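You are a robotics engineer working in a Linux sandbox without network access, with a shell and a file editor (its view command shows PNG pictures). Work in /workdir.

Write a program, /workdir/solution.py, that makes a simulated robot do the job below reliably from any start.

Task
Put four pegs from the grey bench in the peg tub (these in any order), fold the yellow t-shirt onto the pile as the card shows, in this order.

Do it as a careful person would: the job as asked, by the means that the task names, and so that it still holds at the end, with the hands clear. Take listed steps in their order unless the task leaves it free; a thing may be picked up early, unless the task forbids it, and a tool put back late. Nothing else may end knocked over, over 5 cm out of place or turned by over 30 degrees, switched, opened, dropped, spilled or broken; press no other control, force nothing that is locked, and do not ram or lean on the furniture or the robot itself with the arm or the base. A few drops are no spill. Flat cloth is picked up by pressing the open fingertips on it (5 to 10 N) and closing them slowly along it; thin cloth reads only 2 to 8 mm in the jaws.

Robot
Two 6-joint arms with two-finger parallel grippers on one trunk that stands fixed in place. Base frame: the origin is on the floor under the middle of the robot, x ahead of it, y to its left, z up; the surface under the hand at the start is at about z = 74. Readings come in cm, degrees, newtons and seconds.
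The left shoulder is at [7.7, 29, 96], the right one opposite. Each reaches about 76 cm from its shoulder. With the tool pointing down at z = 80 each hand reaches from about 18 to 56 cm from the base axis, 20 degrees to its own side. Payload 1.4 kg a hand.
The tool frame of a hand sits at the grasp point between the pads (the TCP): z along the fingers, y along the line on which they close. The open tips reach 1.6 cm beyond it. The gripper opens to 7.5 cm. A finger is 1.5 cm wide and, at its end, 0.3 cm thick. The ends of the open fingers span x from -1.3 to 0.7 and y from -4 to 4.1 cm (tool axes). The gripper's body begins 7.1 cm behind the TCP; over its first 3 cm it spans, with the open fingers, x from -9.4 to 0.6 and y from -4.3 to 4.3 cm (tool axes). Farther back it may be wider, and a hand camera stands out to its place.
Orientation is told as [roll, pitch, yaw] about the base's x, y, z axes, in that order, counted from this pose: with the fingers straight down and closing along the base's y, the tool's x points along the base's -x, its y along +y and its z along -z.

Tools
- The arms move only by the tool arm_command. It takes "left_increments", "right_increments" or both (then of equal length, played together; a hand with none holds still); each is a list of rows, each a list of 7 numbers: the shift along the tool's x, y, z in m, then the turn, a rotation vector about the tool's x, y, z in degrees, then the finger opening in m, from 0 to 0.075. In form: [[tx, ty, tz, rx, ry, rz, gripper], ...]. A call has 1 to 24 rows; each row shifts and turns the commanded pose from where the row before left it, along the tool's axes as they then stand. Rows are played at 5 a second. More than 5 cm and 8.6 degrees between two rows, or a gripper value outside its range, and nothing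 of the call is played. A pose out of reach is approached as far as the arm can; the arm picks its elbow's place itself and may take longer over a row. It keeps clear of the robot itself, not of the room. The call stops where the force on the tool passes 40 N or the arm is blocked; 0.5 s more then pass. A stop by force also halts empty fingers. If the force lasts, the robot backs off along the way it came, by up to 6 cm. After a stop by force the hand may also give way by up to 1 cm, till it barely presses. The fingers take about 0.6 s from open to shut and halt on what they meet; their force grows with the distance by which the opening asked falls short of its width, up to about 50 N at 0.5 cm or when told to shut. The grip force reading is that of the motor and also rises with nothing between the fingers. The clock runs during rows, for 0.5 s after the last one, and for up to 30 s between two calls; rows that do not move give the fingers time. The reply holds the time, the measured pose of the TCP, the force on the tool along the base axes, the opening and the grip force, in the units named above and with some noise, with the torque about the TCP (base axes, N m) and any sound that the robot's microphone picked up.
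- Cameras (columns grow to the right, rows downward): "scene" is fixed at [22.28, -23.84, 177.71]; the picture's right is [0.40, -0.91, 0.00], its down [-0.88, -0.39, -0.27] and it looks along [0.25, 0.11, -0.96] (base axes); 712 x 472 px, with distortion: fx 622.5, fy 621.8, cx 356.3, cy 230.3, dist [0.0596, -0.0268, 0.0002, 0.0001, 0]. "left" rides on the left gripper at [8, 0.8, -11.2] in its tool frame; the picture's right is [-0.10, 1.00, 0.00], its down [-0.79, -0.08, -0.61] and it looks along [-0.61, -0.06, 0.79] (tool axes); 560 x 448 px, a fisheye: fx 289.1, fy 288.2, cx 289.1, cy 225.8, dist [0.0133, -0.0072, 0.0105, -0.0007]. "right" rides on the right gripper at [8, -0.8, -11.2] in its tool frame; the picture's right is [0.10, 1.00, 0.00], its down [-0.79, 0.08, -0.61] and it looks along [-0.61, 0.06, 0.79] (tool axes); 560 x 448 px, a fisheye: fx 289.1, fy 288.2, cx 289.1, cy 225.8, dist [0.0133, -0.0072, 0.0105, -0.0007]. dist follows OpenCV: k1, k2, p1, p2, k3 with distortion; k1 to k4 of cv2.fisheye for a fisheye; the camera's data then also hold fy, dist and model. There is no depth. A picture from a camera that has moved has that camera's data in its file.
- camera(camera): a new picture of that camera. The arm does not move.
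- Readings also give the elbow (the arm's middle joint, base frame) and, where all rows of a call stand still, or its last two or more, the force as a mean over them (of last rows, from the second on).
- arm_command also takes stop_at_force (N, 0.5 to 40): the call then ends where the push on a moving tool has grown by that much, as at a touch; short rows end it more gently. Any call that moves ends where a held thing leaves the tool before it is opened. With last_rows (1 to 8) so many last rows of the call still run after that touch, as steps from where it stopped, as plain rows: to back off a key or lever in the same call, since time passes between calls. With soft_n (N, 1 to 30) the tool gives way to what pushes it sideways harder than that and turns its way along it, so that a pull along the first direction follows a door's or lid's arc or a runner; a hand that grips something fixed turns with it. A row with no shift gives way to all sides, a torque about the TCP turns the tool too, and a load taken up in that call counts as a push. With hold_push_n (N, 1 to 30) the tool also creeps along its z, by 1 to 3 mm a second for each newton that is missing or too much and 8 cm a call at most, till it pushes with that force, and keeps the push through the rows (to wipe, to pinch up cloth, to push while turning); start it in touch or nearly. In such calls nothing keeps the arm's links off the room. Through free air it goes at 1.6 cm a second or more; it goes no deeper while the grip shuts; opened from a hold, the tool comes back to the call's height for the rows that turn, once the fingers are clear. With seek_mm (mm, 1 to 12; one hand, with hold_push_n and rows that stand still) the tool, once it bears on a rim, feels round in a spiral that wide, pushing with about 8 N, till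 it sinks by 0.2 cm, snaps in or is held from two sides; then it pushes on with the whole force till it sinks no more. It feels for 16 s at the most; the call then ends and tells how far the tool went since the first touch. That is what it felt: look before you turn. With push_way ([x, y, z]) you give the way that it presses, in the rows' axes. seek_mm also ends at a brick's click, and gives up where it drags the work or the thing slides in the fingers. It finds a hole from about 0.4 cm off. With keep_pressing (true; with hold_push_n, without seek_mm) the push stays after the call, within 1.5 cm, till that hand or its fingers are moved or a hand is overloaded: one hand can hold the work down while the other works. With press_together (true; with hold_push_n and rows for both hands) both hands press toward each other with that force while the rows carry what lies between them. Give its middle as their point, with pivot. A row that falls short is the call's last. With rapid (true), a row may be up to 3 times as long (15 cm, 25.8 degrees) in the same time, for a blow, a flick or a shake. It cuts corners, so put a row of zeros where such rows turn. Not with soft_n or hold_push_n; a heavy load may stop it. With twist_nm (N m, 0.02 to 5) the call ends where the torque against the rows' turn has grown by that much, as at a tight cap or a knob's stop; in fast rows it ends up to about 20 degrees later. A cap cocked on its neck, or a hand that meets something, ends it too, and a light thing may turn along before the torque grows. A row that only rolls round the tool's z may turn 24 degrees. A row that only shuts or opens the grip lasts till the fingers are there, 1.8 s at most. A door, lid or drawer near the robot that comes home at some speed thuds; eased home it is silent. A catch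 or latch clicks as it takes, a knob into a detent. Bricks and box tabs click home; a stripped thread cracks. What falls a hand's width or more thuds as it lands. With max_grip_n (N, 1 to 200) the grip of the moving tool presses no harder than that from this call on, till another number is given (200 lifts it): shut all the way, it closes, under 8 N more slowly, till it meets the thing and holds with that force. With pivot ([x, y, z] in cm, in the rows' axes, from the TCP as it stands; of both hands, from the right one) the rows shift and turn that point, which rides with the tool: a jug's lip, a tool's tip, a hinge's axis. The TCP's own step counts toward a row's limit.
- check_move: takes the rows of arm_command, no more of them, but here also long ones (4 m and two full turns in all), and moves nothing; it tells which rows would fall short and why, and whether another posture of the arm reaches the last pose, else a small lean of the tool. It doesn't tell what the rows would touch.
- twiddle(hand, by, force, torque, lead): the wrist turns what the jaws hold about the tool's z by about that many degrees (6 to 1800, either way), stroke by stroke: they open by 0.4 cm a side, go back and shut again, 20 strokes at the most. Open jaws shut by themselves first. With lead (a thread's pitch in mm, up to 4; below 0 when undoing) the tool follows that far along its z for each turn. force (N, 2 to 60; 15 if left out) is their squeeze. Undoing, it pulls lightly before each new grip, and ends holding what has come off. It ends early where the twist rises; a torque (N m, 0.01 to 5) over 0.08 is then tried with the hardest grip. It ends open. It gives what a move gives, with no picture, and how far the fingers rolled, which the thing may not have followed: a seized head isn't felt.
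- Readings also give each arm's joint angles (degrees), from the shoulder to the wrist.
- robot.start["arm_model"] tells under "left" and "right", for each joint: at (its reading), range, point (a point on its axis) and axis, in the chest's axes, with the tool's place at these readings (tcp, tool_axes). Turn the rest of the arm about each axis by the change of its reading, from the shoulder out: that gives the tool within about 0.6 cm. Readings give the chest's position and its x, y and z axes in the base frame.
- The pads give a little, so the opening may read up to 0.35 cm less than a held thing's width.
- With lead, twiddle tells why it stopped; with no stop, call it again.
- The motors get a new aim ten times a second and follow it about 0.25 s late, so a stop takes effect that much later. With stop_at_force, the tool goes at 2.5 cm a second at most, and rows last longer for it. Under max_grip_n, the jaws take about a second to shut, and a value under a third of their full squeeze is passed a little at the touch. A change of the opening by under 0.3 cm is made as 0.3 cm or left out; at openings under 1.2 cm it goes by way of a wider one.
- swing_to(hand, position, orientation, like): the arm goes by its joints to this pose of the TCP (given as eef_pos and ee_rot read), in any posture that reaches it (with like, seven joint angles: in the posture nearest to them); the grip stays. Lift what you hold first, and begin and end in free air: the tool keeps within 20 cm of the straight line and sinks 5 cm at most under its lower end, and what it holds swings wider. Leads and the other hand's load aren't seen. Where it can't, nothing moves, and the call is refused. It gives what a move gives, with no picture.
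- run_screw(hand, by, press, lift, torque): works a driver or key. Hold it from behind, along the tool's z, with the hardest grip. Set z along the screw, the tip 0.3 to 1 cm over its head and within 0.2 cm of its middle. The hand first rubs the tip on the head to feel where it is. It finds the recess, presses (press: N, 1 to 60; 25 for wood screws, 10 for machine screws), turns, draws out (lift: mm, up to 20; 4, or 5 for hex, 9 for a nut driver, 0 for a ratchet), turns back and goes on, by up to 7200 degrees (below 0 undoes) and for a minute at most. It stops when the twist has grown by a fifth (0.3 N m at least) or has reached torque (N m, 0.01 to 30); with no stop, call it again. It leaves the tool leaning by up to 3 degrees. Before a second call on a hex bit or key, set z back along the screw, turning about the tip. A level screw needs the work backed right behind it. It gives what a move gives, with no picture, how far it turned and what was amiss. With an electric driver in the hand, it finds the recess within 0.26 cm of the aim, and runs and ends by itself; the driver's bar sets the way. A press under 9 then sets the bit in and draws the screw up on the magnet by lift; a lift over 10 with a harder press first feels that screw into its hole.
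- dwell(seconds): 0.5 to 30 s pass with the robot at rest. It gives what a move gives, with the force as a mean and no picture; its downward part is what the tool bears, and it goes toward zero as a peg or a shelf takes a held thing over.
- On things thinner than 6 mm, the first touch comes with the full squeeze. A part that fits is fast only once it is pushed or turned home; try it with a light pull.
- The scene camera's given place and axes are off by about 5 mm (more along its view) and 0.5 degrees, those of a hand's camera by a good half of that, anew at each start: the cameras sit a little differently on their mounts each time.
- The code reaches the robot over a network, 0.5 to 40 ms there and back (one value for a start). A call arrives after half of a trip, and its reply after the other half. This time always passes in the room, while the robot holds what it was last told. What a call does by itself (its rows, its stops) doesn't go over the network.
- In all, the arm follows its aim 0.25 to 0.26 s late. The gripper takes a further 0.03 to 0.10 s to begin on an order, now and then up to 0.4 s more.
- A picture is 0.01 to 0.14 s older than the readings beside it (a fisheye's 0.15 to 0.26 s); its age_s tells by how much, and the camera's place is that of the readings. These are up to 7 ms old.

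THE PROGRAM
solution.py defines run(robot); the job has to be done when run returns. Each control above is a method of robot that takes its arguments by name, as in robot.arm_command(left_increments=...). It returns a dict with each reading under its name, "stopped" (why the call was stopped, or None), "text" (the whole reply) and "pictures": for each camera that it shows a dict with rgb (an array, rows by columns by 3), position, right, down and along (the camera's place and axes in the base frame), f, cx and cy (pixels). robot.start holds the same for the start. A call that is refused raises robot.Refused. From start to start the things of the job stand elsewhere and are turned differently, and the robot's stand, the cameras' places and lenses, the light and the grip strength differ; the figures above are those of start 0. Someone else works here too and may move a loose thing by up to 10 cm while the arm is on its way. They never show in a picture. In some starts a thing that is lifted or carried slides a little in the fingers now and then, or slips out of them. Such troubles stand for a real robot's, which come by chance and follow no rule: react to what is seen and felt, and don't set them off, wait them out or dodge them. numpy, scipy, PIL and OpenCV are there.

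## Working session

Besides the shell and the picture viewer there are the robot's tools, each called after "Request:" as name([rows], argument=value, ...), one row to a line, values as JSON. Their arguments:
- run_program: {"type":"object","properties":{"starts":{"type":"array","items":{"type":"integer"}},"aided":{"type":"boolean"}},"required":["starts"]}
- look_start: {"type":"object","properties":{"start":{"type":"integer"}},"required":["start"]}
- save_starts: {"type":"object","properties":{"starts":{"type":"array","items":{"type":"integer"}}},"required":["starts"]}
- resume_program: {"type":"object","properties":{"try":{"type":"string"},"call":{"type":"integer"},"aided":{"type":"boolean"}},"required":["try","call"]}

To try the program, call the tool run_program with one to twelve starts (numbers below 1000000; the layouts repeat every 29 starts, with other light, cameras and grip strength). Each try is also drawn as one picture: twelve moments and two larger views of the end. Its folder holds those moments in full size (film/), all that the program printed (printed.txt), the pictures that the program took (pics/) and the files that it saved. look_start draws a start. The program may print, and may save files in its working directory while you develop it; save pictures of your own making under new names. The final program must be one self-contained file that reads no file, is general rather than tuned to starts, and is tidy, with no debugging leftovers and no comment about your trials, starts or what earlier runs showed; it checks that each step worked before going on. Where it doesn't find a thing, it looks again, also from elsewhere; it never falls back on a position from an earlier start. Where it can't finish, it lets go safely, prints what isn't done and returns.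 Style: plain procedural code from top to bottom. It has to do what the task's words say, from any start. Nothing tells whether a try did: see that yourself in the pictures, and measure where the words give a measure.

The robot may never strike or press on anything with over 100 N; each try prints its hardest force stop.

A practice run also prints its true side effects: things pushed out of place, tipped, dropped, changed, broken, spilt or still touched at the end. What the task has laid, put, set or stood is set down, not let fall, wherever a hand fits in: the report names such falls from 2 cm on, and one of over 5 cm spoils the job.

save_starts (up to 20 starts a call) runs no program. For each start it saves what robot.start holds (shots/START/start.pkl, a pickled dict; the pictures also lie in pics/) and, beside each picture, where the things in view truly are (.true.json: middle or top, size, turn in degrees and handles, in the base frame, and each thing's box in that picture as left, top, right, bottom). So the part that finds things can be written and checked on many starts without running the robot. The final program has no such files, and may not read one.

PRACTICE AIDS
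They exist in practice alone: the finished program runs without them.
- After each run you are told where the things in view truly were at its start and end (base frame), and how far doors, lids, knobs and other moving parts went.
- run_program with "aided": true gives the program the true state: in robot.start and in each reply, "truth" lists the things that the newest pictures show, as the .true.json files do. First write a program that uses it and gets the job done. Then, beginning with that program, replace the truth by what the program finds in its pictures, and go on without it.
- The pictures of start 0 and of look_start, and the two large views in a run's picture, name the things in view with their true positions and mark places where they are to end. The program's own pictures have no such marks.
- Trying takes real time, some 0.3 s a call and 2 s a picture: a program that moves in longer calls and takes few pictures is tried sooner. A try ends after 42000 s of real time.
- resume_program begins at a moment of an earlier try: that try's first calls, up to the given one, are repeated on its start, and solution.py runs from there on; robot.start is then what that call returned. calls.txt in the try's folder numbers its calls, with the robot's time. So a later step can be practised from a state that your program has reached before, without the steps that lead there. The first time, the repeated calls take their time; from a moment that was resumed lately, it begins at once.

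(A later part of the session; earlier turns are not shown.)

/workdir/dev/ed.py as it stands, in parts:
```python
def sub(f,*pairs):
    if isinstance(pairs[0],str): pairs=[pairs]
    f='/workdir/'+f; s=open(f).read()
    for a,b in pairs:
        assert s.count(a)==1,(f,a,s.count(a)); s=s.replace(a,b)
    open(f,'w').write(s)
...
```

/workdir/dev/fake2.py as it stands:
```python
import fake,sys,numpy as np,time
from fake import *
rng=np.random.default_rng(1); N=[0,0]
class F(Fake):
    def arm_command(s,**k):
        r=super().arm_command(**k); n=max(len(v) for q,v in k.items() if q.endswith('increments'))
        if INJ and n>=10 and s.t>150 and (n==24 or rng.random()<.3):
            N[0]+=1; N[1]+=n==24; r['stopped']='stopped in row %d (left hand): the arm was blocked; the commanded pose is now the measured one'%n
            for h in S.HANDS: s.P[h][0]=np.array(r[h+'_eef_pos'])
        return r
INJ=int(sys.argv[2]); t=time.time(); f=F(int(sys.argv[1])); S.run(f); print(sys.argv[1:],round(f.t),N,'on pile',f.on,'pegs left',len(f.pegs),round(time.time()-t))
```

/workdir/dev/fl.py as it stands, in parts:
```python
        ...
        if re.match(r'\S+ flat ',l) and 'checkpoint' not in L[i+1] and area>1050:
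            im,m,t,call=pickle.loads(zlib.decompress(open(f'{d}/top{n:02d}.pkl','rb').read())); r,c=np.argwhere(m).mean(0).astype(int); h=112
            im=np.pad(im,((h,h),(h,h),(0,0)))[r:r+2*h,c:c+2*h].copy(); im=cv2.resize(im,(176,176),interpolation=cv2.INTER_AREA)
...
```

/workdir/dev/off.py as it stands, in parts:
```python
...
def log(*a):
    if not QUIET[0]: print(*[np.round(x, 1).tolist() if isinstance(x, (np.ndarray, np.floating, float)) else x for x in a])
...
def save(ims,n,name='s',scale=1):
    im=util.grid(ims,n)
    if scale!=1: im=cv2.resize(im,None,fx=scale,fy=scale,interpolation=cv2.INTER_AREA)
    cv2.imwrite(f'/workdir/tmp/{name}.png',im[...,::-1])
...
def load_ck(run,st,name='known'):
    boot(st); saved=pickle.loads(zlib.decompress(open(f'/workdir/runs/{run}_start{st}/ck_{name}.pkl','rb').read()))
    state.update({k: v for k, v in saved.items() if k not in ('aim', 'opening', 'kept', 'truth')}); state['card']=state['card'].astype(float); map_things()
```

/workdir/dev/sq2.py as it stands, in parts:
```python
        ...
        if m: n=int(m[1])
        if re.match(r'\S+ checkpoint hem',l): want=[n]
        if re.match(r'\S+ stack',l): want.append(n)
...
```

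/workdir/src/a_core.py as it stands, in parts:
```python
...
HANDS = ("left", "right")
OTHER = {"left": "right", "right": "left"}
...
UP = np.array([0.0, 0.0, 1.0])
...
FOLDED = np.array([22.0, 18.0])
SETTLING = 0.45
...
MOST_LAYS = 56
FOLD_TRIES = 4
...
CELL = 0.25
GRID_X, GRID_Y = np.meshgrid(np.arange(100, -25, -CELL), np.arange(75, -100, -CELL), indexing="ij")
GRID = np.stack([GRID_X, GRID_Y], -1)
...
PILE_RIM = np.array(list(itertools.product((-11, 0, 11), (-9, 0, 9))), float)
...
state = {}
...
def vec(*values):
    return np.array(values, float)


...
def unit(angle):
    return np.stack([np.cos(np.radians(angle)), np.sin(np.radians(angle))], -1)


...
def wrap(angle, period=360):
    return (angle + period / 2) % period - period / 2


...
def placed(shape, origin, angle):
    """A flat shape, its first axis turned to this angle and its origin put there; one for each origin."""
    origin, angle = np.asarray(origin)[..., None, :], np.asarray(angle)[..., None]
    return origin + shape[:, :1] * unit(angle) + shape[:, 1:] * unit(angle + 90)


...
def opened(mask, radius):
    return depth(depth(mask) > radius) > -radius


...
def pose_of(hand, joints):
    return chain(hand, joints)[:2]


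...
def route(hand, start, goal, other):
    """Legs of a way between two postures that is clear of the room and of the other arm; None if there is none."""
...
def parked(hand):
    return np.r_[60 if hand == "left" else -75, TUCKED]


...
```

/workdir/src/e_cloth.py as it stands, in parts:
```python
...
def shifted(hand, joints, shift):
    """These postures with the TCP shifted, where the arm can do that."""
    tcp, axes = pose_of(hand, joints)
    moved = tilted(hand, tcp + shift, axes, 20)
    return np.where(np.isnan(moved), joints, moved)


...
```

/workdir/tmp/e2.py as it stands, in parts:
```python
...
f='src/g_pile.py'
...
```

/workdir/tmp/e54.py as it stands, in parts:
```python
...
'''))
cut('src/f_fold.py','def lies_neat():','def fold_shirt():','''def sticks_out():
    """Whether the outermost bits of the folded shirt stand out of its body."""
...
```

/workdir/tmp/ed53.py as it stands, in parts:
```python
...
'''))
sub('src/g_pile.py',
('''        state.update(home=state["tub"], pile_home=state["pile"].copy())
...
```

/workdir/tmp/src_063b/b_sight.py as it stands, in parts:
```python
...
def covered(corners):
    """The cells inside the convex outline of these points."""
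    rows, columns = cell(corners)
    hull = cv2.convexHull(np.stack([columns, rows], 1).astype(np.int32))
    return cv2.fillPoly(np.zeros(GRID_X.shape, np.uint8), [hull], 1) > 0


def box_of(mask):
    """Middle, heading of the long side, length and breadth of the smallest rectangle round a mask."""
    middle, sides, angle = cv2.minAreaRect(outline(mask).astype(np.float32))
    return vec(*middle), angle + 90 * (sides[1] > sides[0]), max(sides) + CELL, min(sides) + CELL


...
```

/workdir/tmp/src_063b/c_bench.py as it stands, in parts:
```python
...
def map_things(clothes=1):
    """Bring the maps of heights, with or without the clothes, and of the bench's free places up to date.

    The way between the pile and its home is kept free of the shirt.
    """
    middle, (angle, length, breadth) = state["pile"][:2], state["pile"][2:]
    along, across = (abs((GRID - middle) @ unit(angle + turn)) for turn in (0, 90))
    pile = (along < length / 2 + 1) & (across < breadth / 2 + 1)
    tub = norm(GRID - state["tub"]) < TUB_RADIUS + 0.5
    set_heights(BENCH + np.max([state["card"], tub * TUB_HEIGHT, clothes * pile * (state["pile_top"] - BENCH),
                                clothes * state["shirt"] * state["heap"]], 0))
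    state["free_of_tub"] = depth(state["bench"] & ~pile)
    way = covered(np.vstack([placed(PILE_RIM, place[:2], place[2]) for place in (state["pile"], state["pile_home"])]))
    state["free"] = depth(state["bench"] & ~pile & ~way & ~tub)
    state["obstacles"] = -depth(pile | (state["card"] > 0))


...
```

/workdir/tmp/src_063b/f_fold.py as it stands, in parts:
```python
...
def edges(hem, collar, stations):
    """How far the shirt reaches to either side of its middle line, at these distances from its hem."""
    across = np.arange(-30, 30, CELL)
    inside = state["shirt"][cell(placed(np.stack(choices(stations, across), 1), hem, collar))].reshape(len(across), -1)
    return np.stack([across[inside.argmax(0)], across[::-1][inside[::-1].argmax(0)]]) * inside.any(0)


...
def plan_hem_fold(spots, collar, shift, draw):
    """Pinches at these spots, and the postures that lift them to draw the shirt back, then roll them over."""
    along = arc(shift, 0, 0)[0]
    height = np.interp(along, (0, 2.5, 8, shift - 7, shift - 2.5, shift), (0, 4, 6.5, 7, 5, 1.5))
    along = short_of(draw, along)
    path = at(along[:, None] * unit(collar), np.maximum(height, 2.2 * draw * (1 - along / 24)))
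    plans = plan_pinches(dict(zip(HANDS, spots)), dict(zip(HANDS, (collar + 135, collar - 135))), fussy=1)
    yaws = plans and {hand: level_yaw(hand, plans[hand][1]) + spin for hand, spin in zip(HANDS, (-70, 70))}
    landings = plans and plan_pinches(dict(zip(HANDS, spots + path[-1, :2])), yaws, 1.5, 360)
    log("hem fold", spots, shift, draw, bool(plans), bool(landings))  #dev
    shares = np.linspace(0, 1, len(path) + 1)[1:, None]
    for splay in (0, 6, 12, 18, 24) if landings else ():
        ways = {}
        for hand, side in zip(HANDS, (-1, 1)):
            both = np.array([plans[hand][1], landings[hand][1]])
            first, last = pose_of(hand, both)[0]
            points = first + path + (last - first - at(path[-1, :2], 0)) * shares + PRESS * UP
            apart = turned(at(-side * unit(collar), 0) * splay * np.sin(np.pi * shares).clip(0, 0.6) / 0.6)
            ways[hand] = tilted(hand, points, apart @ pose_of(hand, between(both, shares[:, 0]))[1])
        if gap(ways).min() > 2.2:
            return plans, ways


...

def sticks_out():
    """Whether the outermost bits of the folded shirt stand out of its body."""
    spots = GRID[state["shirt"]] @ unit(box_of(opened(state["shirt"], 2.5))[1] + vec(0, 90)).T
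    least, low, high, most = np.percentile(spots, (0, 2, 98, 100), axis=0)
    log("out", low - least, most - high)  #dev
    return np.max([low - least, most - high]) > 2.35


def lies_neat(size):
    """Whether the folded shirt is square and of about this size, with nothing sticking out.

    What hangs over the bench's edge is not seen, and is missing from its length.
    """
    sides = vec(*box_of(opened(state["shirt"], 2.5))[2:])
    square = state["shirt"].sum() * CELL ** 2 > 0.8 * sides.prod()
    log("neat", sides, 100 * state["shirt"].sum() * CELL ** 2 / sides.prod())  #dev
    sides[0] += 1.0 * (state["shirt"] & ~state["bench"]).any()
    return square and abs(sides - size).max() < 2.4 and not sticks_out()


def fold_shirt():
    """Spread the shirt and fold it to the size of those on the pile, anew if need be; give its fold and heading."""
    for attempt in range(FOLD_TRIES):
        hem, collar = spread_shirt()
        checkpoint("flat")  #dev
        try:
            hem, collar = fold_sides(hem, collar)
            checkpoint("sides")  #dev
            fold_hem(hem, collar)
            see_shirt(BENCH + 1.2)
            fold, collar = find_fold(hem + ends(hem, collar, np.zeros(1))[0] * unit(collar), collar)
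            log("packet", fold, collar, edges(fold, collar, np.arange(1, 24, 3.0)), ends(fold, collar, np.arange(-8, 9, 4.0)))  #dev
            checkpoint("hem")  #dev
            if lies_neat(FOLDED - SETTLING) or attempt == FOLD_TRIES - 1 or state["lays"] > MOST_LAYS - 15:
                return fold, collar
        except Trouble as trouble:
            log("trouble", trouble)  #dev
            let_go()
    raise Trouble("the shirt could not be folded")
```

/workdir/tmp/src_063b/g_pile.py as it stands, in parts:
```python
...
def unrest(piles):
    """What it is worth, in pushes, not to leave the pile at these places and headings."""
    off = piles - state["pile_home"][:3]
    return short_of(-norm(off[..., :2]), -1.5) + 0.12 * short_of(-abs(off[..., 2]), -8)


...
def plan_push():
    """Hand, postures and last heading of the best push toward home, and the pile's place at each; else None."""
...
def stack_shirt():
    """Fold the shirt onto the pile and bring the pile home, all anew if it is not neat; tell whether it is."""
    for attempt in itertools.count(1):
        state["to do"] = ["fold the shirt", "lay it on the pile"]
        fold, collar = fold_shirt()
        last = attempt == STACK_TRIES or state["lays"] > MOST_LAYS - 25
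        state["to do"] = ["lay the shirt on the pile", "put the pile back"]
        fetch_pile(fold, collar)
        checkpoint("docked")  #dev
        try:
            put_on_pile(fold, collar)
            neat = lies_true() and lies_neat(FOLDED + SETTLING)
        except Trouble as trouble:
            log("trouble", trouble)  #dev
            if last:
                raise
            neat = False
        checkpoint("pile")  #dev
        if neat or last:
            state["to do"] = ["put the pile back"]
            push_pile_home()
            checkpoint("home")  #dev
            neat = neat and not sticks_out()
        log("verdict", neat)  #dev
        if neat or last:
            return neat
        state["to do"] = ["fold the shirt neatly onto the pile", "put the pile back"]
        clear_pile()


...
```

```bash
cd /workdir && cat > tmp/t1020.py <<'E'
import sys; sys.path.insert(0,'/workdir/dev')
exec(open('/workdir/dev/off.py').read())
load_ck('063',1020,'sides')
print(state['offsets'],state['straightest'])
_gap=gap
import inspect
def gap(j):
    g=_gap(j)
    if inspect.stack()[1].function=='plan_hem_fold': print('   ',np.round(g,1).tolist())
    return g
for spots,collar,draw in (([[66.2,5.1],[66.5,-7.6]],181.5,2.0),([[66.0,6.3],[67.0,-5.3]],185,2.5),([[62.0,6.0],[63.0,-5.6]],185,2.5),([[66.1,6.6],[66.9,-6.4]],183.5,2.5)):
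    r=plan_hem_fold(vec(*spots),collar,36.5,draw); print(r is not None)
E
python3 tmp/t1020.py; for d in runs/06[13]_start*; do echo "$d $(grep -E 'hem fold \[' $d/log.txt | wc -l) $(grep -E 'hem fold \[' $d/log.txt | tail -n1 | cut -d' ' -f4-)"; done
```

```text
{'left': array([-1.38312783,  0.64940145, -1.03886628,  0.64260616, -0.91594194,
        1.96787864]), 'right': array([-0.50017017,  0.79457913,  0.13921204,  2.05058973,  1.46891713,
        0.60649208])} {'left': np.float64(25.354397867200092), 'right': np.float64(29.178133257026133)}
hem fold [[66.2, 5.1], [66.5, -7.6]] 36.5 2.0 True True
    [2.4, 1.7, 1.0, 0.7, 0.6, 0.9, 1.5, 1.8, 0.5, 0.5, 1.6, 3.3]
    [3.4, 3.9, 3.7, 3.3, 3.2, 3.3, 3.6, 4.3, 2.5, 1.2, 1.4, 3.3]
    [4.6, 6.1, 6.5, 6.1, 5.9, 5.9, 6.1, 6.7, 5.0, 2.7, 1.4, 3.3]
    [5.8, 6.8, 7.5, 8.0, 8.6, 8.6, 8.8, 9.2, 7.7, 4.7, 1.6, 3.3]
    [6.1, 7.3, 8.1, 8.5, 9.0, 9.6, 10.2, 10.9, 10.2, 6.9, 2.2, 3.3]
False
hem fold [[66.0, 6.3], [67.0, -5.3]] 36.5 2.5 True True
    [2.4, 1.8, 1.0, 0.7, 0.6, 0.8, 1.4, 1.7, 0.4, 0.5, 1.8, 3.1]
    [3.5, 4.1, 3.8, 3.4, 3.2, 3.2, 3.5, 4.1, 2.4, 1.1, 1.5, 3.1]
    [4.7, 5.6, 6.2, 6.1, 5.9, 5.8, 6.0, 6.5, 4.9, 2.6, 1.4, 3.1]
    [5.1, 6.0, 6.7, 7.2, 7.7, 8.3, 8.7, 9.0, 7.6, 4.5, 1.6, 3.1]
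    [5.3, 6.5, 7.2, 7.6, 8.1, 8.7, 9.3, 10.0, 9.4, 6.7, 2.1, 3.1]
False
hem fold [[62.0, 6.0], [63.0, -5.6]] 36.5 2.5 True True
    [2.4, 1.8, 1.4, 1.1, 1.1, 1.3, 1.8, 2.1, 0.6, 0.4, 1.4, 3.0]
    [3.6, 4.1, 4.1, 3.8, 3.7, 3.8, 4.1, 4.7, 2.8, 1.3, 1.2, 3.0]
    [4.8, 5.7, 6.3, 6.6, 6.4, 6.4, 6.6, 7.1, 5.4, 3.0, 1.3, 3.0]
    [5.1, 6.1, 6.7, 7.2, 7.8, 8.4, 9.1, 9.7, 8.2, 5.1, 1.7, 3.0]
    [5.3, 6.5, 7.3, 7.7, 8.2, 8.8, 9.5, 10.2, 9.5, 7.3, 2.3, 3.0]
True
hem fold [[66.1, 6.6], [66.9, -6.4]] 36.5 2.5 True True
    [2.3, 1.9, 0.9, 0.5, 0.4, 0.7, 1.2, 1.6, 0.2, 0.2, 1.4, 3.1]
    [3.4, 3.8, 3.5, 3.1, 2.9, 3.0, 3.3, 4.0, 2.2, 0.8, 1.1, 3.1]
    [4.5, 6.0, 6.2, 5.8, 5.6, 5.6, 5.8, 6.3, 4.7, 2.4, 1.0, 3.1]
    [5.7, 7.0, 7.7, 8.2, 8.3, 8.3, 8.4, 8.8, 7.4, 4.4, 1.3, 3.1]
    [6.2, 7.5, 8.2, 8.7, 9.2, 9.8, 10.4, 11.1, 10.2, 6.5, 1.8, 3.1]
False
runs/061_start1000 1 [[63.3,11.6],[63.8,-0.1]] 36.5 0.0 True True
runs/061_start1001 1 [[65.7,4.8],[65.5,-6.6]] 36.5 0.0 True True
runs/061_start1002 0 
runs/061_start1003 1 [[65.4,8.1],[65.8,-4.3]] 36.5 0.0 True True
runs/061_start1004 5 [[65.6,8.2],[66.8,-2.9]] 32.5 0.5 True True
runs/061_start1005 2 [[62.2,9.2],[61.7,-2.7]] 36.5 4.0 True True
runs/061_start1006 1 [[66.8,7.2],[67.2,-3.9]] 36.5 1.0 True True
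runs/061_start1007 2 [[64.3,-5.8],[61.7,-16.5]] 36.5 0.0 True True
runs/061_start1008 1 [[65.9,0.6],[64.8,-10.3]] 36.5 0.0 True True
runs/061_start1009 1 [[63.8,12.7],[64.6,-0.6]] 36.5 0.0 True True
runs/061_start1010 2 [[64.3,7.3],[65.1,-3.7]] 36.5 0.0 True True
runs/061_start1011 1 [[64.4,9.8],[64.8,-1.2]] 36.5 0.0 True True
runs/063_start1012 1 [[63.6,7.3],[65.0,-3.6]] 36.5 2.0 True True
runs/063_start1014 1 [[66.5,7.7],[65.9,-3.3]] 36.5 3.0 True True
runs/063_start1015 1 [[65.6,5.8],[65.6,-6.8]] 36.5 0.5 True True
runs/063_start1016 1 [[64.7,4.7],[64.3,-7.6]] 36.5 0.0 True True
runs/063_start1017 1 [[64.0,7.0],[63.2,-4.1]] 36.5 0.0 True True
runs/063_start1018 1 [[57.8,5.7],[58.3,-7.4]] 36.5 2.8 True True
runs/063_start1020 31 [[66.1,6.6],[66.9,-6.4]] 36.5 2.5 True True
runs/063_start1021 1 [[63.9,13.7],[63.9,2.1]] 36.5 0.0 True True
runs/063_start1022 3 [[56.9,27.6],[56.5,15.7]] 36.5 4.5 True True
runs/063_start1023 1 [[65.9,6.4],[66.3,-4.6]] 36.5 0.0 True True
runs/063_start1024 1 [[66.4,9.0],[62.1,-4.6]] 36.5 0.0 True True
runs/063_start1025 1 [[55.0,5.0],[55.4,-6.1]] 36.5 5.3 True True
```

```bash
cd /workdir && python3 - <<'E'
import sys; sys.path.insert(0,'/workdir/dev')
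from ed import sub
sub('src/f_fold.py',
('for splay in (0, 6, 12, 18, 24) if landings else ():','for margin, splay in itertools.product((2.2, 1.2), range(0, 25, 6)) if landings else ():'),
('if gap(ways).min() > 2.2:','if gap(ways).min() > margin:'))
E
grep -n "def keep" -A14 dev/hooks.py; grep -n "def tell" -A14 dev/hooks.py; cat dev/fin2.py; grep -E "hem fold" runs/061_start1004/log.txt runs/063_start1022/log.txt runs/061_start1005/log.txt
```

```text
19:def keep(colours):
20-    state['kept'] = n = state.get('kept', 0) + 1
21-    t = (true('yellow t-shirt') or [{}])[0]
22-    log('seen', n, 'area', int(state['shirt'].sum() * CELL ** 2), t.get('lies_open'), t.get('top_z'))
23-    with open(f'top{n:02d}.pkl', 'wb') as f:
24-        f.write(zlib.compress(pickle.dumps((np.clip(np.exp(colours) * 130, 0, 255).astype(np.uint8), state['shirt'], t, CALLS[0]))))
25-
26-
27-def checkpoint(name):
28-    log('checkpoint', name)
29-    with open(f'ck_{name}.pkl', 'wb') as f:
30-        f.write(zlib.compress(pickle.dumps({k: (v.astype(np.float16) if k == 'card' else v) for k, v in state.items() if k not in ('robot', 'reply', 'views', 'heights', 'free', 'free_of_tub', 'obstacles')})))
31-
32-
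33-class Counted:
43:def tell(tag):
44-    log(tag, *[(n[7:11], np.round(t['centre'], 1).tolist(), t.get('yaw'), t.get('top_z'), t.get('corners')) for n in ('folded green t-shirt', 'folded blue t-shirt', 'yellow t-shirt') for t in true(n)])
"""fin2.py run starts: sides, packet and FIRST stack"""
from off import *
run=sys.argv[1]; ims=[]; H=64; Z=2
for st in sys.argv[2:]:
    L=open(f'runs/{run}_start{st}/log.txt').read().split('\n'); n=0; want={}
    for l in L:
        m=re.match(r'\S+ seen (\d+)',l)
        if m: n=int(m[1])
        m=re.match(r'\S+ checkpoint (flat|sides|hem)',l)
        if m: want[m[1]]=n
        if re.match(r'\S+ stack',l): want.setdefault('stack',n)
    row=[]
    for n in want.values():
        im,m,t,call=pickle.loads(zlib.decompress(open(f'runs/{run}_start{st}/top{n:02d}.pkl','rb').read())); r,c=np.argwhere(m).mean(0).astype(int)
        h=112 if m.sum()*CELL**2>520 else H
        im=np.pad(im,((h,h),(h,h),(0,0)))[r:r+2*h,c:c+2*h]; S=200; z=S/2/h; im=cv2.resize(im,(S,S),interpolation=cv2.INTER_AREA if z<1 else cv2.INTER_CUBIC)
        cv2.putText(im,f"{st}/{n} z{t.get('top_z')}",(2,12),0,.4,(255,255,255),1); row.append(im)
    ims+=row+[np.zeros((200,200,3),np.uint8)]*(4-len(row))
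save(ims,8)
runs/061_start1004/log.txt:788:1279/4649 hem fold [[67.6,8.4],[68.8,-2.7]] 36.5 0.5 False False
runs/061_start1004/log.txt:788:1279/4649 hem fold [[67.6,8.4],[68.8,-2.7]] 36.5 2.5 False False
runs/061_start1004/log.txt:788:1279/4649 hem fold [[66.6,8.3],[67.8,-2.8]] 34.5 0.5 False False
runs/061_start1004/log.txt:788:1279/4649 hem fold [[66.6,8.3],[67.8,-2.8]] 34.5 2.5 False False
runs/061_start1004/log.txt:788:1279/4649 hem fold [[65.6,8.2],[66.8,-2.9]] 32.5 0.5 True True
runs/063_start1022/log.txt:485:679/2405 hem fold [[55.5,28.5],[56.1,16.4]] 36.5 5.4 True False
runs/063_start1022/log.txt:485:679/2405 hem fold [[55.5,28.5],[56.1,16.4]] 36.5 7.4 True True
runs/063_start1022/log.txt:1444:2263/10530 hem fold [[56.9,27.6],[56.5,15.7]] 36.5 4.5 True True
runs/061_start1005/log.txt:1172:1806/7120 hem fold [[62.7,12.6],[62.6,1.6]] 36.5 4.0 True True
runs/061_start1005/log.txt:1554:2422/9003 hem fold [[62.2,9.2],[61.7,-2.7]] 36.5 4.0 True True
```

```bash
cd /workdir && cat > dev/fin4.py <<'E'
"""fin4.py run:start ...: last packet and last stack top views, turned upright, with a 1.5 cm frame round the body"""
from off import *
ims=[]
for a in sys.argv[1:]:
    run,st=a.split(':'); L=open(f'runs/{run}_start{st}/log.txt').read().split('\n'); n=0; want={}
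    for l in L:
        m=re.match(r'\S+ seen (\d+)',l)
        if m: n=int(m[1])
        if re.match(r'\S+ checkpoint hem',l): want['hem']=n
        if re.match(r'\S+ stack',l): want['stack']=n
    for k,n in want.items():
        im,m,t,call=pickle.loads(zlib.decompress(open(f'runs/{run}_start{st}/top{n:02d}.pkl','rb').read()))
        mid,ang,l,b=box_of(opened(m,2.5)); ang=wrap(ang,180)
        u,v=np.meshgrid(np.linspace(15,-15,220),np.linspace(15,-15,220),indexing='ij')
        P=mid+u[...,None]*unit(ang)+v[...,None]*unit(ang+90)
        r=(GRID_X[0,0]-P[...,0])/CELL; c=(GRID_Y[0,0]-P[...,1])/CELL
        o=cv2.remap(im,c.astype(np.float32),r.astype(np.float32),cv2.INTER_CUBIC)
        s=220/30; cv2.rectangle(o,(int(110-9*s),int(110-10.5*s)),(int(110+9*s),int(110+10.5*s)),(0,255,255),1)
        cv2.putText(o,f"{st} {k}",(2,12),0,.45,(255,255,255),1); ims.append(o)
save(ims,6)
E
python3 dev/fin4.py 063:10{12,14,15,16,17,18,20,21,22,23,24,25} 061:10{00,04,09,10,07,08}
```

```text
(no output)
```

View /workdir/tmp/s.png

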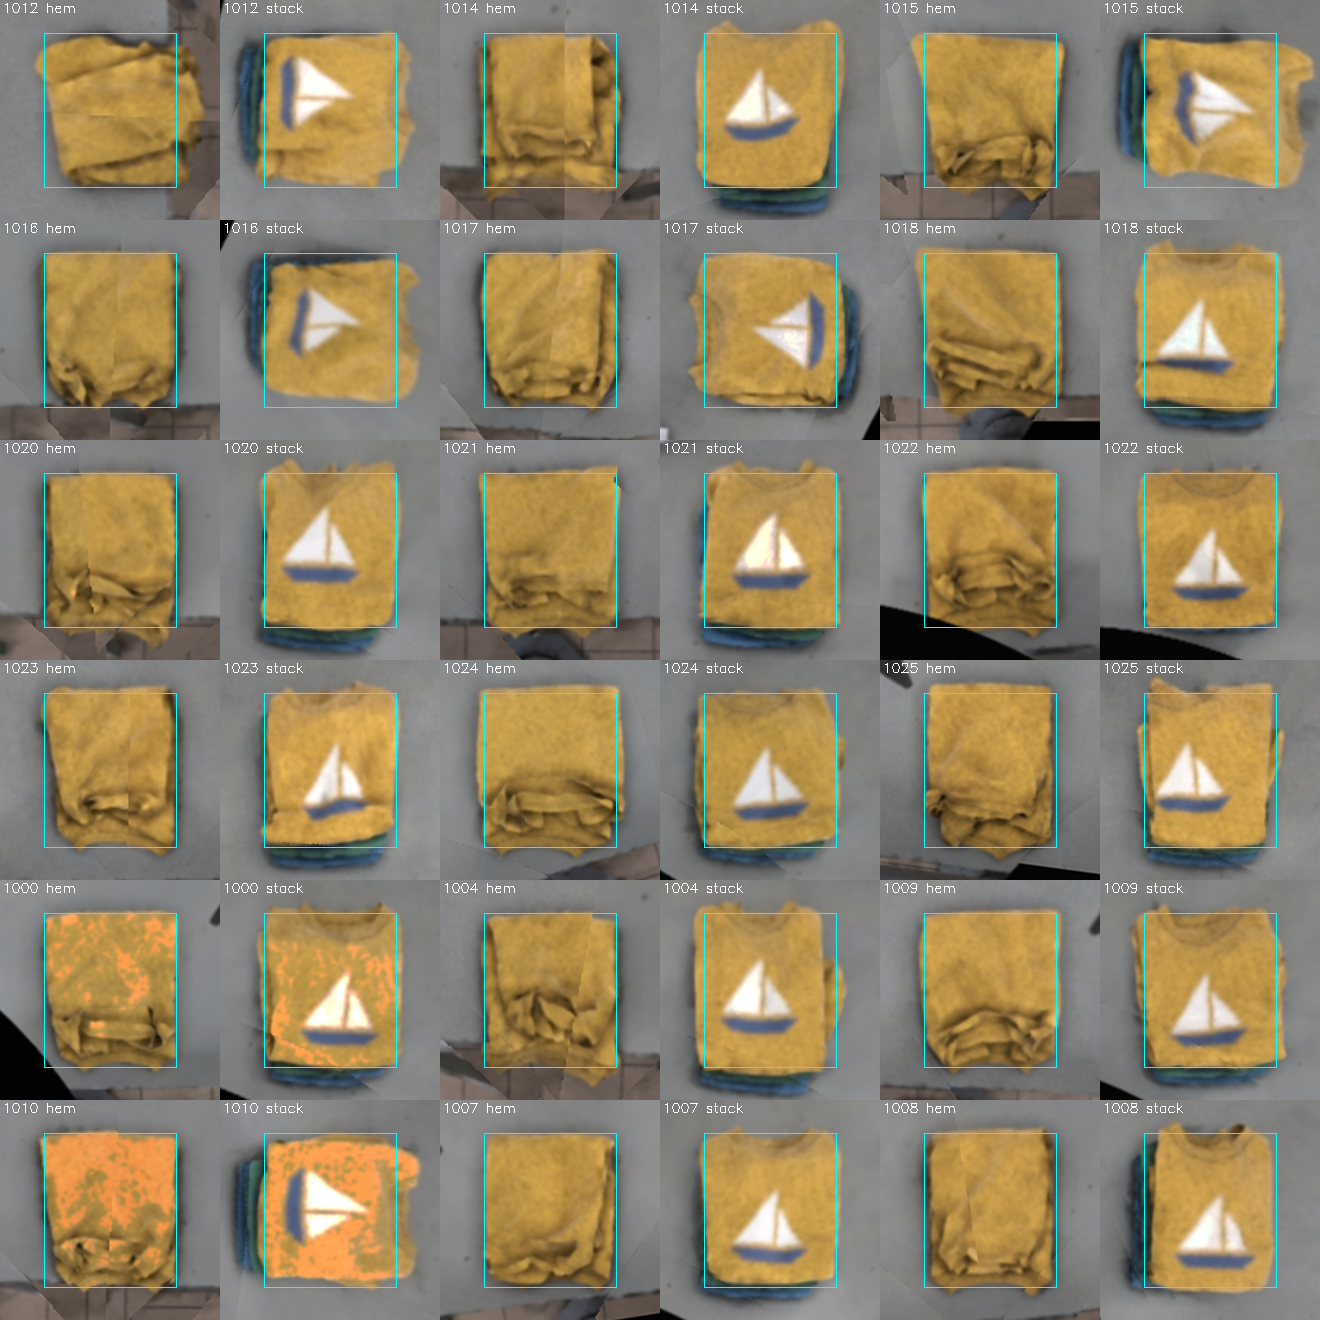

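```bash
cd /workdir && cat > tmp/prof.py <<'E'
import sys; sys.path.insert(0,'/workdir/dev')
exec(open('/workdir/dev/off.py').read())
for d in sorted(glob.glob('runs/06[13]_start*')):
    L=open(d+'/log.txt').read().split('\n'); n=0; st=[]; hem=None; ang=None
    for l in L:
        m=re.match(r'\S+ seen (\d+)',l)
        if m: n=int(m[1])
        if re.match(r'\S+ checkpoint hem',l): hem=n; st=[]
        if re.match(r'\S+ stack',l): st.append(n)
    if not st: continue
    run,s=d[5:8],d.split('start')[1]
    load_ck(run,int(s),'pile'); a0=state['pile'][2]
    line=d[5:]
    for n,guess in ((st[0],a0),(st[-1],state['pile_home'][2])):
        im,m,t,call=pickle.loads(zlib.decompress(open(f'{d}/top{n:02d}.pkl','rb').read()))
        state['shirt']=m
        mid,ang,l,b=box_of(opened(m,2.5)); ang=guess+wrap(ang-guess,90)
        out=[]
        for k in (0,90):
            e=abs(edges(mid,ang+k,np.arange(-12,12.1,0.25))); 
            for side in e:
                body=side[20:-20] if k else side[14:-14]
                out.append(side.max()-np.median(body))
        line+=f'  sides {out[0]:.1f} {out[1]:.1f} collar {out[2]:.1f} fold {out[3]:.1f} |'
    print(line)
E
python3 tmp/prof.py; grep -n "def box_of" -A10 src/*.py
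```

```text
061_start1000  sides 0.5 0.2 collar 0.8 fold 0.2 |  sides 0.2 0.5 collar 0.8 fold 0.5 |
061_start1001  sides 1.8 0.5 collar 1.5 fold 0.2 |  sides 1.8 1.0 collar 3.5 fold 0.5 |
061_start1003  sides 0.2 1.0 collar 0.8 fold 0.2 |  sides 0.5 1.0 collar 1.0 fold 0.2 |
061_start1004  sides 1.5 0.2 collar 1.2 fold 0.5 |  sides 1.5 0.0 collar 1.5 fold 0.0 |
061_start1005  sides 0.8 0.2 collar 1.0 fold 0.2 |  sides 1.0 1.0 collar 0.8 fold 0.5 |
061_start1006  sides 0.8 0.8 collar 2.2 fold 0.2 |  sides 0.2 1.2 collar 2.0 fold 1.2 |
061_start1007  sides 0.2 0.8 collar 1.2 fold 0.2 |  sides 0.2 0.5 collar 1.8 fold 0.2 |
061_start1008  sides 0.2 0.5 collar 1.2 fold 0.0 |  sides 0.2 0.5 collar 1.2 fold 0.2 |
061_start1009  sides 0.5 0.5 collar 1.2 fold 0.5 |  sides 0.5 0.5 collar 0.8 fold 0.2 |
061_start1010  sides 0.5 1.0 collar 1.0 fold 0.2 |  sides 1.2 1.0 collar 1.5 fold 0.2 |
061_start1011  sides 0.5 0.2 collar 1.0 fold 0.8 |  sides 0.5 0.2 collar 1.2 fold 0.5 |
063_start1012  sides 0.8 0.5 collar 0.5 fold 1.0 |  sides 0.8 0.5 collar 1.0 fold 0.8 |
063_start1014  sides 0.8 0.2 collar 2.2 fold 0.0 |  sides 0.8 0.2 collar 2.2 fold 0.0 |
063_start1015  sides 1.0 0.5 collar 1.0 fold 1.0 |  sides 1.5 0.5 collar 4.2 fold 0.8 |
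063_start1016  sides 1.0 0.5 collar 1.5 fold 0.5 |  sides 0.5 0.5 collar 2.8 fold 0.2 |
063_start1017  sides 0.5 0.2 collar 0.8 fold 0.5 |  sides 0.5 0.2 collar 0.5 fold 0.0 |
063_start1018  sides 0.5 0.5 collar 1.0 fold 0.8 |  sides 0.5 0.5 collar 0.8 fold 0.5 |
063_start1020  sides 0.5 0.8 collar 1.2 fold 0.5 |  sides 0.5 0.5 collar 1.2 fold 0.2 |
063_start1021  sides 0.2 0.8 collar 1.5 fold 0.0 |  sides 0.0 1.0 collar 1.0 fold 0.5 |
063_start1022  sides 0.8 0.0 collar 0.5 fold 0.2 |  sides 0.5 0.5 collar 0.5 fold 0.0 |
063_start1023  sides 0.2 0.5 collar 1.0 fold 0.5 |  sides 0.5 0.5 collar 0.8 fold 0.2 |
063_start1024  sides 1.5 0.5 collar 0.5 fold 0.2 |  sides 1.0 0.5 collar 0.5 fold 0.5 |
063_start1025  sides 1.2 0.5 collar 1.8 fold 0.5 |  sides 1.8 1.0 collar 1.5 fold 0.2 |
src/b_sight.py:117:def box_of(mask):
src/b_sight.py-118-    """Middle, heading of the long side, length and breadth of the smallest rectangle round a mask."""
src/b_sight.py-119-    middle, sides, angle = cv2.minAreaRect(outline(mask).astype(np.float32))
src/b_sight.py-120-    return vec(*middle), angle + 90 * (sides[1] > sides[0]), max(sides) + CELL, min(sides) + CELL
src/b_sight.py-121-
src/b_sight.py-122-
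src/b_sight.py-123-def rim_of(mask, near=0.5, far=2.0):
src/b_sight.py-124-    """The cells just round a mask."""
src/b_sight.py-125-    return depth(mask).clip(-far, -near) == depth(mask)
src/b_sight.py-126-
src/b_sight.py-127-
```

```bash
cd /workdir && cat > tmp/tpush.py <<'E'
import sys; sys.path.insert(0,'/workdir/dev')
exec(open('/workdir/dev/off.py').read())
rng=np.random.default_rng(int(sys.argv[1])); n=bad=0
for d in sorted(glob.glob('runs/06[13]_start*'))[int(sys.argv[1])::2]:
    if not os.path.exists(d+'/ck_pile.pkl'): continue
    load_ck(d[5:8],int(d.split('start')[1]),'pile')
    dock,home=state['pile'].copy(),state['pile_home'].copy()
    for h in HANDS: state['aim'][h]=pose_of(h,parked(h)-state['offsets'][h])
    for k in range(14):
        s=rng.random()**.5
        state['pile']=dock+(home-dock)*s+np.r_[rng.normal(0,3.5,2),rng.normal(0,6),0,0]
        state['heap']=8; state['shirt']=covered(placed(PILE_RIM,state['pile'][:2],state['pile'][2]))
        map_things(clothes=0); pl=plan_push(); map_things()
        if not pl:
            if unrest(state['pile'][:3])>3: print(d[-4:],'no plan',np.round(state['pile'][:3]),np.round(home[:3]),round(float(unrest(state['pile'][:3])),1))
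            continue
        hand,way,ahead,st=pl; goal=shifted(hand,way[0],8*UP); n+=1
        up=pose_of(hand,goal)[0][2]-pose_of(hand,way[0])[0][2]
        r=route(hand,parked(hand),goal,parked(OTHER[hand]))
        if r is None or up<7: bad+=1; print(d[-4:],'BAD',r is None,round(up,1),hand,np.round(way[0]),np.round(state['pile'][:3]))
print(n,bad)
E
(timeout 400 python3 tmp/tpush.py 0 > tmp/tp0.txt & timeout 400 python3 tmp/tpush.py 1 > tmp/tp1.txt; wait); cat tmp/tp0.txt tmp/tp1.txt
```

```text
1004 no plan [ 57. -55.   7.] [ 51. -55.  -3.] 4.6
1006 no plan [ 55. -41.  27.] [ 53. -45.  18.] 3.0
1006 no plan [ 56. -41.  30.] [ 53. -45.  18.] 4.3
1006 no plan [ 55. -49.  31.] [ 53. -45.  18.] 3.8
1006 no plan [ 51. -50.  19.] [ 53. -45.  18.] 4.3
1008 no plan [ 45. -63.  34.] [ 42. -66.  34.] 3.5
1008 no plan [ 45. -69.  29.] [ 42. -66.  34.] 3.2
1008 no plan [ 47. -62.  44.] [ 42. -66.  34.] 5.7
1010 no plan [ 56. -39. -11.] [ 55. -51. -26.] 11.4
1010 no plan [ 60. -54. -29.] [ 55. -51. -26.] 3.7
1010 no plan [ 52. -62. -32.] [ 55. -51. -26.] 9.6
1012 no plan [ 54. -54. -28.] [ 52. -58.  -8.] 4.6
1015 no plan [ 70. -67. -18.] [ 63. -70. -17.] 6.3
1015 no plan [ 63. -63. -14.] [ 63. -70. -17.] 6.3
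1017 no plan [ 53. -65.  -2.] [ 49. -62.  -9.] 3.3
1020 no plan [ 46. -67.  -3.] [ 48. -60. -15.] 6.3
1024 no plan [ 46. -59.  -6.] [ 42. -59.  -4.] 3.0
104 0
1001 no plan [ 69. -53.  21.] [ 64. -58.  15.] 5.9
1007 no plan [ 48. -77. -24.] [ 41. -76. -29.] 5.9
1009 no plan [ 52. -53.   1.] [ 40. -57.   7.] 10.9
1011 no plan [ 50. -46.  28.] [ 48. -50.  23.] 3.5
1011 no plan [ 47. -55.  31.] [ 48. -50.  23.] 4.3
1014 no plan [ 53. -38.  -3.] [ 47. -30.  -4.] 8.3
1014 no plan [ 51. -28. -12.] [ 47. -30.  -4.] 3.3
1014 no plan [ 52. -30.   2.] [ 47. -30.  -4.] 3.8
1018 no plan [ 54. -53. -25.] [ 46. -50. -22.] 6.5
1021 no plan [ 53. -36. -18.] [ 54. -44. -17.] 5.9
1021 no plan [ 60. -37.  -8.] [ 54. -44. -17.] 7.5
1021 no plan [ 57. -40. -22.] [ 54. -44. -17.] 3.4
1023 no plan [ 46. -59. -24.] [ 46. -53. -15.] 4.7
1023 no plan [ 53. -51. -11.] [ 46. -53. -15.] 5.5
1023 no plan [ 54. -53.  -6.] [ 46. -53. -15.] 6.2
1025 no plan [ 56. -51.   0.] [ 52. -56. -14.] 6.0
114 0
```

```bash
cd /workdir && cat > tmp/prof2.py <<'E'
import sys; sys.path.insert(0,'/workdir/dev')
exec(open('/workdir/dev/off.py').read())
def flaps(way):
    middle, angle = box_of(opened(state["shirt"], 2.5))[:2]
    angle = way + wrap(angle - way, 90)
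    sides = abs(edges(middle, angle, np.arange(-12, 12.1, CELL)))
    return sides.max(1) - np.median(sides[:, 14:-14], 1), np.median(sides[:, 14:-14], 1).sum(), sides.max(1).sum()
for d in sorted(glob.glob('runs/0[56][0-9]_start*')):
    if not os.path.exists(d+'/log.txt') or not os.path.exists(d+'/ck_pile.pkl') or int(d[5:8])<55: continue
    L=open(d+'/log.txt').read().split('\n'); n=0; st=[]; hem=None; ang=None
    for l in L:
        m=re.match(r'\S+ seen (\d+)',l)
        if m: n=int(m[1])
        if re.match(r'\S+ checkpoint hem',l): hem=n; st=[]
        if re.match(r'\S+ stack',l): st.append(n)
    if not st or not hem: continue
    saved=pickle.loads(zlib.decompress(open(d+'/ck_pile.pkl','rb').read()))
    line=d[5:]
    for n,guess in ((hem,180),(st[0],saved['pile'][2]),(st[-1],saved['pile_home'][2])):
        im,m,t,call=pickle.loads(zlib.decompress(open(f'{d}/top{n:02d}.pkl','rb').read()))
        state['shirt']=m; f,w,W=flaps(guess)
        line+=f'  {f[0]:.2f} {f[1]:.2f} w {w:.1f} {W:.1f} |'
    print(line)
E
python3 tmp/prof2.py
```

```text
061_start1000  0.50 0.00 w 17.0 17.5 |  0.50 0.25 w 18.0 18.8 |  0.25 0.50 w 18.2 19.0 |
061_start1001  0.25 0.25 w 17.0 17.5 |  1.75 0.50 w 17.2 19.5 |  1.75 1.00 w 17.5 20.2 |
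061_start1003  1.00 0.00 w 18.2 19.2 |  0.25 1.00 w 16.8 18.0 |  0.50 1.00 w 16.8 18.2 |
061_start1004  0.25 0.00 w 17.8 18.0 |  1.50 0.25 w 18.2 20.0 |  1.50 0.00 w 18.2 19.8 |
061_start1005  0.50 0.50 w 16.5 17.5 |  0.75 0.25 w 18.5 19.5 |  1.00 1.00 w 17.8 19.8 |
061_start1006  0.50 0.25 w 16.8 17.5 |  0.75 0.75 w 17.5 19.0 |  0.25 1.25 w 17.5 19.0 |
061_start1007  0.25 0.25 w 17.0 17.5 |  0.25 0.75 w 17.0 18.0 |  0.25 0.50 w 17.8 18.5 |
061_start1008  0.50 0.25 w 16.2 17.0 |  0.25 0.50 w 15.5 16.2 |  0.25 0.50 w 16.0 16.8 |
061_start1009  0.25 0.25 w 18.0 18.5 |  0.50 0.50 w 19.2 20.2 |  0.50 0.50 w 19.2 20.2 |
061_start1010  1.25 0.25 w 17.0 18.5 |  0.50 1.00 w 19.2 20.8 |  1.25 1.00 w 18.2 20.5 |
061_start1011  0.25 0.25 w 18.2 18.8 |  0.50 0.25 w 18.2 19.0 |  0.50 0.25 w 18.2 19.0 |
063_start1012  0.00 1.00 w 18.8 19.8 |  0.75 0.50 w 19.0 20.2 |  0.75 0.50 w 18.8 20.0 |
063_start1014  0.00 0.50 w 18.2 18.8 |  0.75 0.25 w 18.5 19.5 |  0.75 0.25 w 18.5 19.5 |
063_start1015  2.00 0.50 w 17.8 20.2 |  1.00 0.50 w 17.2 18.8 |  1.50 0.50 w 17.5 19.5 |
063_start1016  0.00 0.50 w 17.8 18.2 |  1.00 0.50 w 17.2 18.8 |  0.50 0.50 w 17.5 18.5 |
063_start1017  0.25 0.50 w 17.5 18.2 |  0.50 0.25 w 19.2 20.0 |  0.50 0.25 w 19.5 20.2 |
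063_start1018  1.25 0.00 w 18.0 19.2 |  0.50 0.50 w 18.8 19.8 |  0.50 0.50 w 18.8 19.8 |
063_start1020  0.50 0.00 w 17.2 17.8 |  0.50 0.75 w 17.2 18.5 |  0.50 0.50 w 17.5 18.5 |
063_start1021  1.00 0.50 w 17.2 18.8 |  0.25 0.75 w 17.5 18.5 |  0.00 1.00 w 17.8 18.8 |
063_start1022  0.75 0.25 w 17.0 18.0 |  0.75 0.00 w 18.2 19.0 |  0.50 0.50 w 18.0 19.0 |
063_start1023  2.00 0.25 w 16.0 18.2 |  0.25 0.50 w 17.2 18.0 |  0.50 0.50 w 17.0 18.0 |
063_start1024  0.25 0.50 w 19.0 19.8 |  1.50 0.50 w 17.8 19.8 |  1.00 0.50 w 18.2 19.8 |
063_start1025  0.50 0.25 w 16.0 16.8 |  1.25 0.50 w 17.2 19.0 |  1.75 1.00 w 16.5 19.2 |
```

```bash
cd /workdir && python3 - <<'E'
import sys; sys.path.insert(0,'/workdir/dev')
from ed import sub, cut
sub('src/f_fold.py',
('''def sticks_out():
    """Whether the outermost bits of the folded shirt stand out of its body."""
    spots = GRID[state["shirt"]] @ unit(box_of(opened(state["shirt"], 2.5))[1] + vec(0, 90)).T
    least, low, high, most = np.percentile(spots, (0, 2, 98, 100), axis=0)
    log("out", low - least, most - high)  #dev
    return np.max([low - least, most - high]) > 2.35


def lies_neat(size):
    """Whether the folded shirt is square and of about this size, with nothing sticking out.
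''','''def sticks_out(way):
    """Whether a flap stands out of a side of the folded shirt, which lies about this way, or a tip out of its body."""
    middle, angle = box_of(opened(state["shirt"], 2.5))[:2]
    angle = way + wrap(angle - way, 90)
    sides = abs(edges(middle, angle, np.arange(-12, 12.1, CELL)))
    flaps = sides.max(1) - np.median(sides[:, 14:-14], 1)
    least, low, high, most = np.percentile(GRID[state["shirt"]] @ unit(angle + vec(0, 90)).T, (0, 2, 98, 100), axis=0)
    log("out", low - least, most - high, "flaps", flaps)  #dev
    return flaps.max() > 1.6 or np.max([low - least, most - high]) > 2.35


def lies_neat(size, way, filled):
    """Whether the folded shirt is of about this size and fills this share of its rectangle, with nothing sticking out.
'''),
('> 0.8 * sides.prod()','> filled * sides.prod()'),
('< 2.4 and not sticks_out()','< 2.4 and not sticks_out(way)'),
('''            if lies_neat(FOLDED - SETTLING) or attempt == FOLD_TRIES - 1 or state["lays"] > MOST_LAYS - 15:
''','''            last = attempt == FOLD_TRIES - 1 or state["lays"] > MOST_LAYS - 15
            if lies_neat(FOLDED - SETTLING, collar, 0.865) or last:
'''))
sub('src/g_pile.py',
('lies_neat(FOLDED + SETTLING)','lies_neat(FOLDED + SETTLING, state["pile"][2], 0.8)'),
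('not sticks_out()','not sticks_out(state["pile"][2])'))
E
grep -n "lies_neat\|sticks_out" src/*.py dev/fake2.py; awk 'length>120 && !/#dev/' src/*.py; python3 dev/tidy.py; cd dev && timeout 300 python3 fake2.py 12 0 2>&1 | tail -n 8 | cut -c1-200; cd ..
```

```text
src/f_fold.py:157:def sticks_out(way):
src/f_fold.py:168:def lies_neat(size, way, filled):
src/f_fold.py:177:    return square and abs(sides - size).max() < 2.4 and not sticks_out(way)
src/f_fold.py:194:            if lies_neat(FOLDED - SETTLING, collar, 0.865) or last:
src/g_pile.py:366:            neat = lies_true() and lies_neat(FOLDED + SETTLING, state["pile"][2], 0.8)
src/g_pile.py:377:            neat = neat and not sticks_out(state["pile"][2])
2276 lines; longest 120
['12', '0'] 714 [0, 0] on pile (0.8, -0.5) pegs left 0 54
```

```bash
cd /workdir && for f in $(grep -l "verdict False" runs/0[4-6]*/log.txt); do echo "$f: $(grep -E 'verdict|checkpoint home|checkpoint pile' $f | cut -d' ' -f2- | tr '\n' ';') $(head -c 150 $(dirname $f)/printed.txt)"; done
```

```text
runs/053_start266/log.txt: checkpoint pile;checkpoint home;verdict True;checkpoint pile;checkpoint home;verdict False; 
runs/053_start279/log.txt: checkpoint pile;checkpoint home;verdict False;checkpoint pile;checkpoint home;verdict False; 
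runs/061_start1005/log.txt: checkpoint pile;verdict False;checkpoint pile;checkpoint home;verdict True; 
runs/063_start1022/log.txt: checkpoint pile;verdict False;checkpoint pile;checkpoint home;verdict True; 
```

Request:
run_program(starts=[4], aided=true)

```text
start 4: the program ran to its end; ended at 275 s after 206 calls; force stops 0; side effects: none; picture: runs/064_start4/film.png
truly, at the start (base frame, cm): peg middle [49.2, -19.5, 74.8], turned -12.0 degrees; peg tub middle [61.0, -27.9, 76.3], turned -178.0 degrees; peg middle [51.3, -12.8, 74.8], turned -45.0 degrees; peg middle [58.9, -9.0, 74.8], turned -42.0 degrees; peg middle [40.5, -29.4, 74.8], turned -28.0 degrees; yellow t-shirt middle [28.2, -55.6, 76.2], its own corners (two of the hem, then the upper outer ends) [[22.6, -55.3, 74.3], [28.8, -55.3, 74.2], [28.1, -62.6, 74.1], [29.7, -43.4, 74.2]], the middle of its top edge [33.9, -54.7, 74.2], 22% lying open; folded green t-shirt middle [7.8, -68.3, 77.1], turned -139.0 degrees; folded blue t-shirt middle [6.8, -69.0, 75.0], turned -142.0 degrees
truly, at the end (base frame, cm): peg middle [61.3, -26.6, 75.2], turned -2.0 degrees; peg tub middle [61.0, -27.9, 76.3], turned -178.0 degrees; peg middle [61.3, -28.3, 75.2], turned -1.0 degrees; peg middle [61.3, -26.7, 76.8], turned 0.0 degrees; peg middle [61.4, -29.6, 76.6], turned 1.0 degrees; yellow t-shirt middle [28.2, -55.6, 76.2], its own corners (two of the hem, then the upper outer ends) [[22.6, -55.3, 74.3], [28.8, -55.3, 74.2], [28.1, -62.6, 74.1], [29.7, -43.4, 74.2]], the middle of its top edge [33.9, -54.7, 74.2], 22% lying open
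Stopped, as too little of the bench lies within reach of both hands. Not done: fold the shirt; lay it on the pile.
```

```bash
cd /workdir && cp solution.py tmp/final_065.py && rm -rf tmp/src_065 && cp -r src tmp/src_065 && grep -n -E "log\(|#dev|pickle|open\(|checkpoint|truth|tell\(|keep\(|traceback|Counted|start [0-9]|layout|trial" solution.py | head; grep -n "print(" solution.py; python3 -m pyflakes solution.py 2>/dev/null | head
```

```text
575:    colours = np.log(colours + 8 * np.maximum(colours - 244, 0) + 4)
582:    return colours - (np.percentile(grey, 40) if len(grey) else np.log(130)), quality
1561:def shows_print(colours, hem, collar):
1657:        return lay_open_shirt(*state["spread"], shows_print(colours, *state["spread"]))
1661:        face_up = shows_print(colours, hem, collar)
1690:                if lies_flat(hem, collar) and not shows_print(colours, hem, collar):
2267:            print("Not done: the shirt lies on the pile, but not as neatly as the card asks.")
2275:        print(f"Stopped, as {trouble}. Not done: {'; '.join(state['to do'] + tidying)}.")
```

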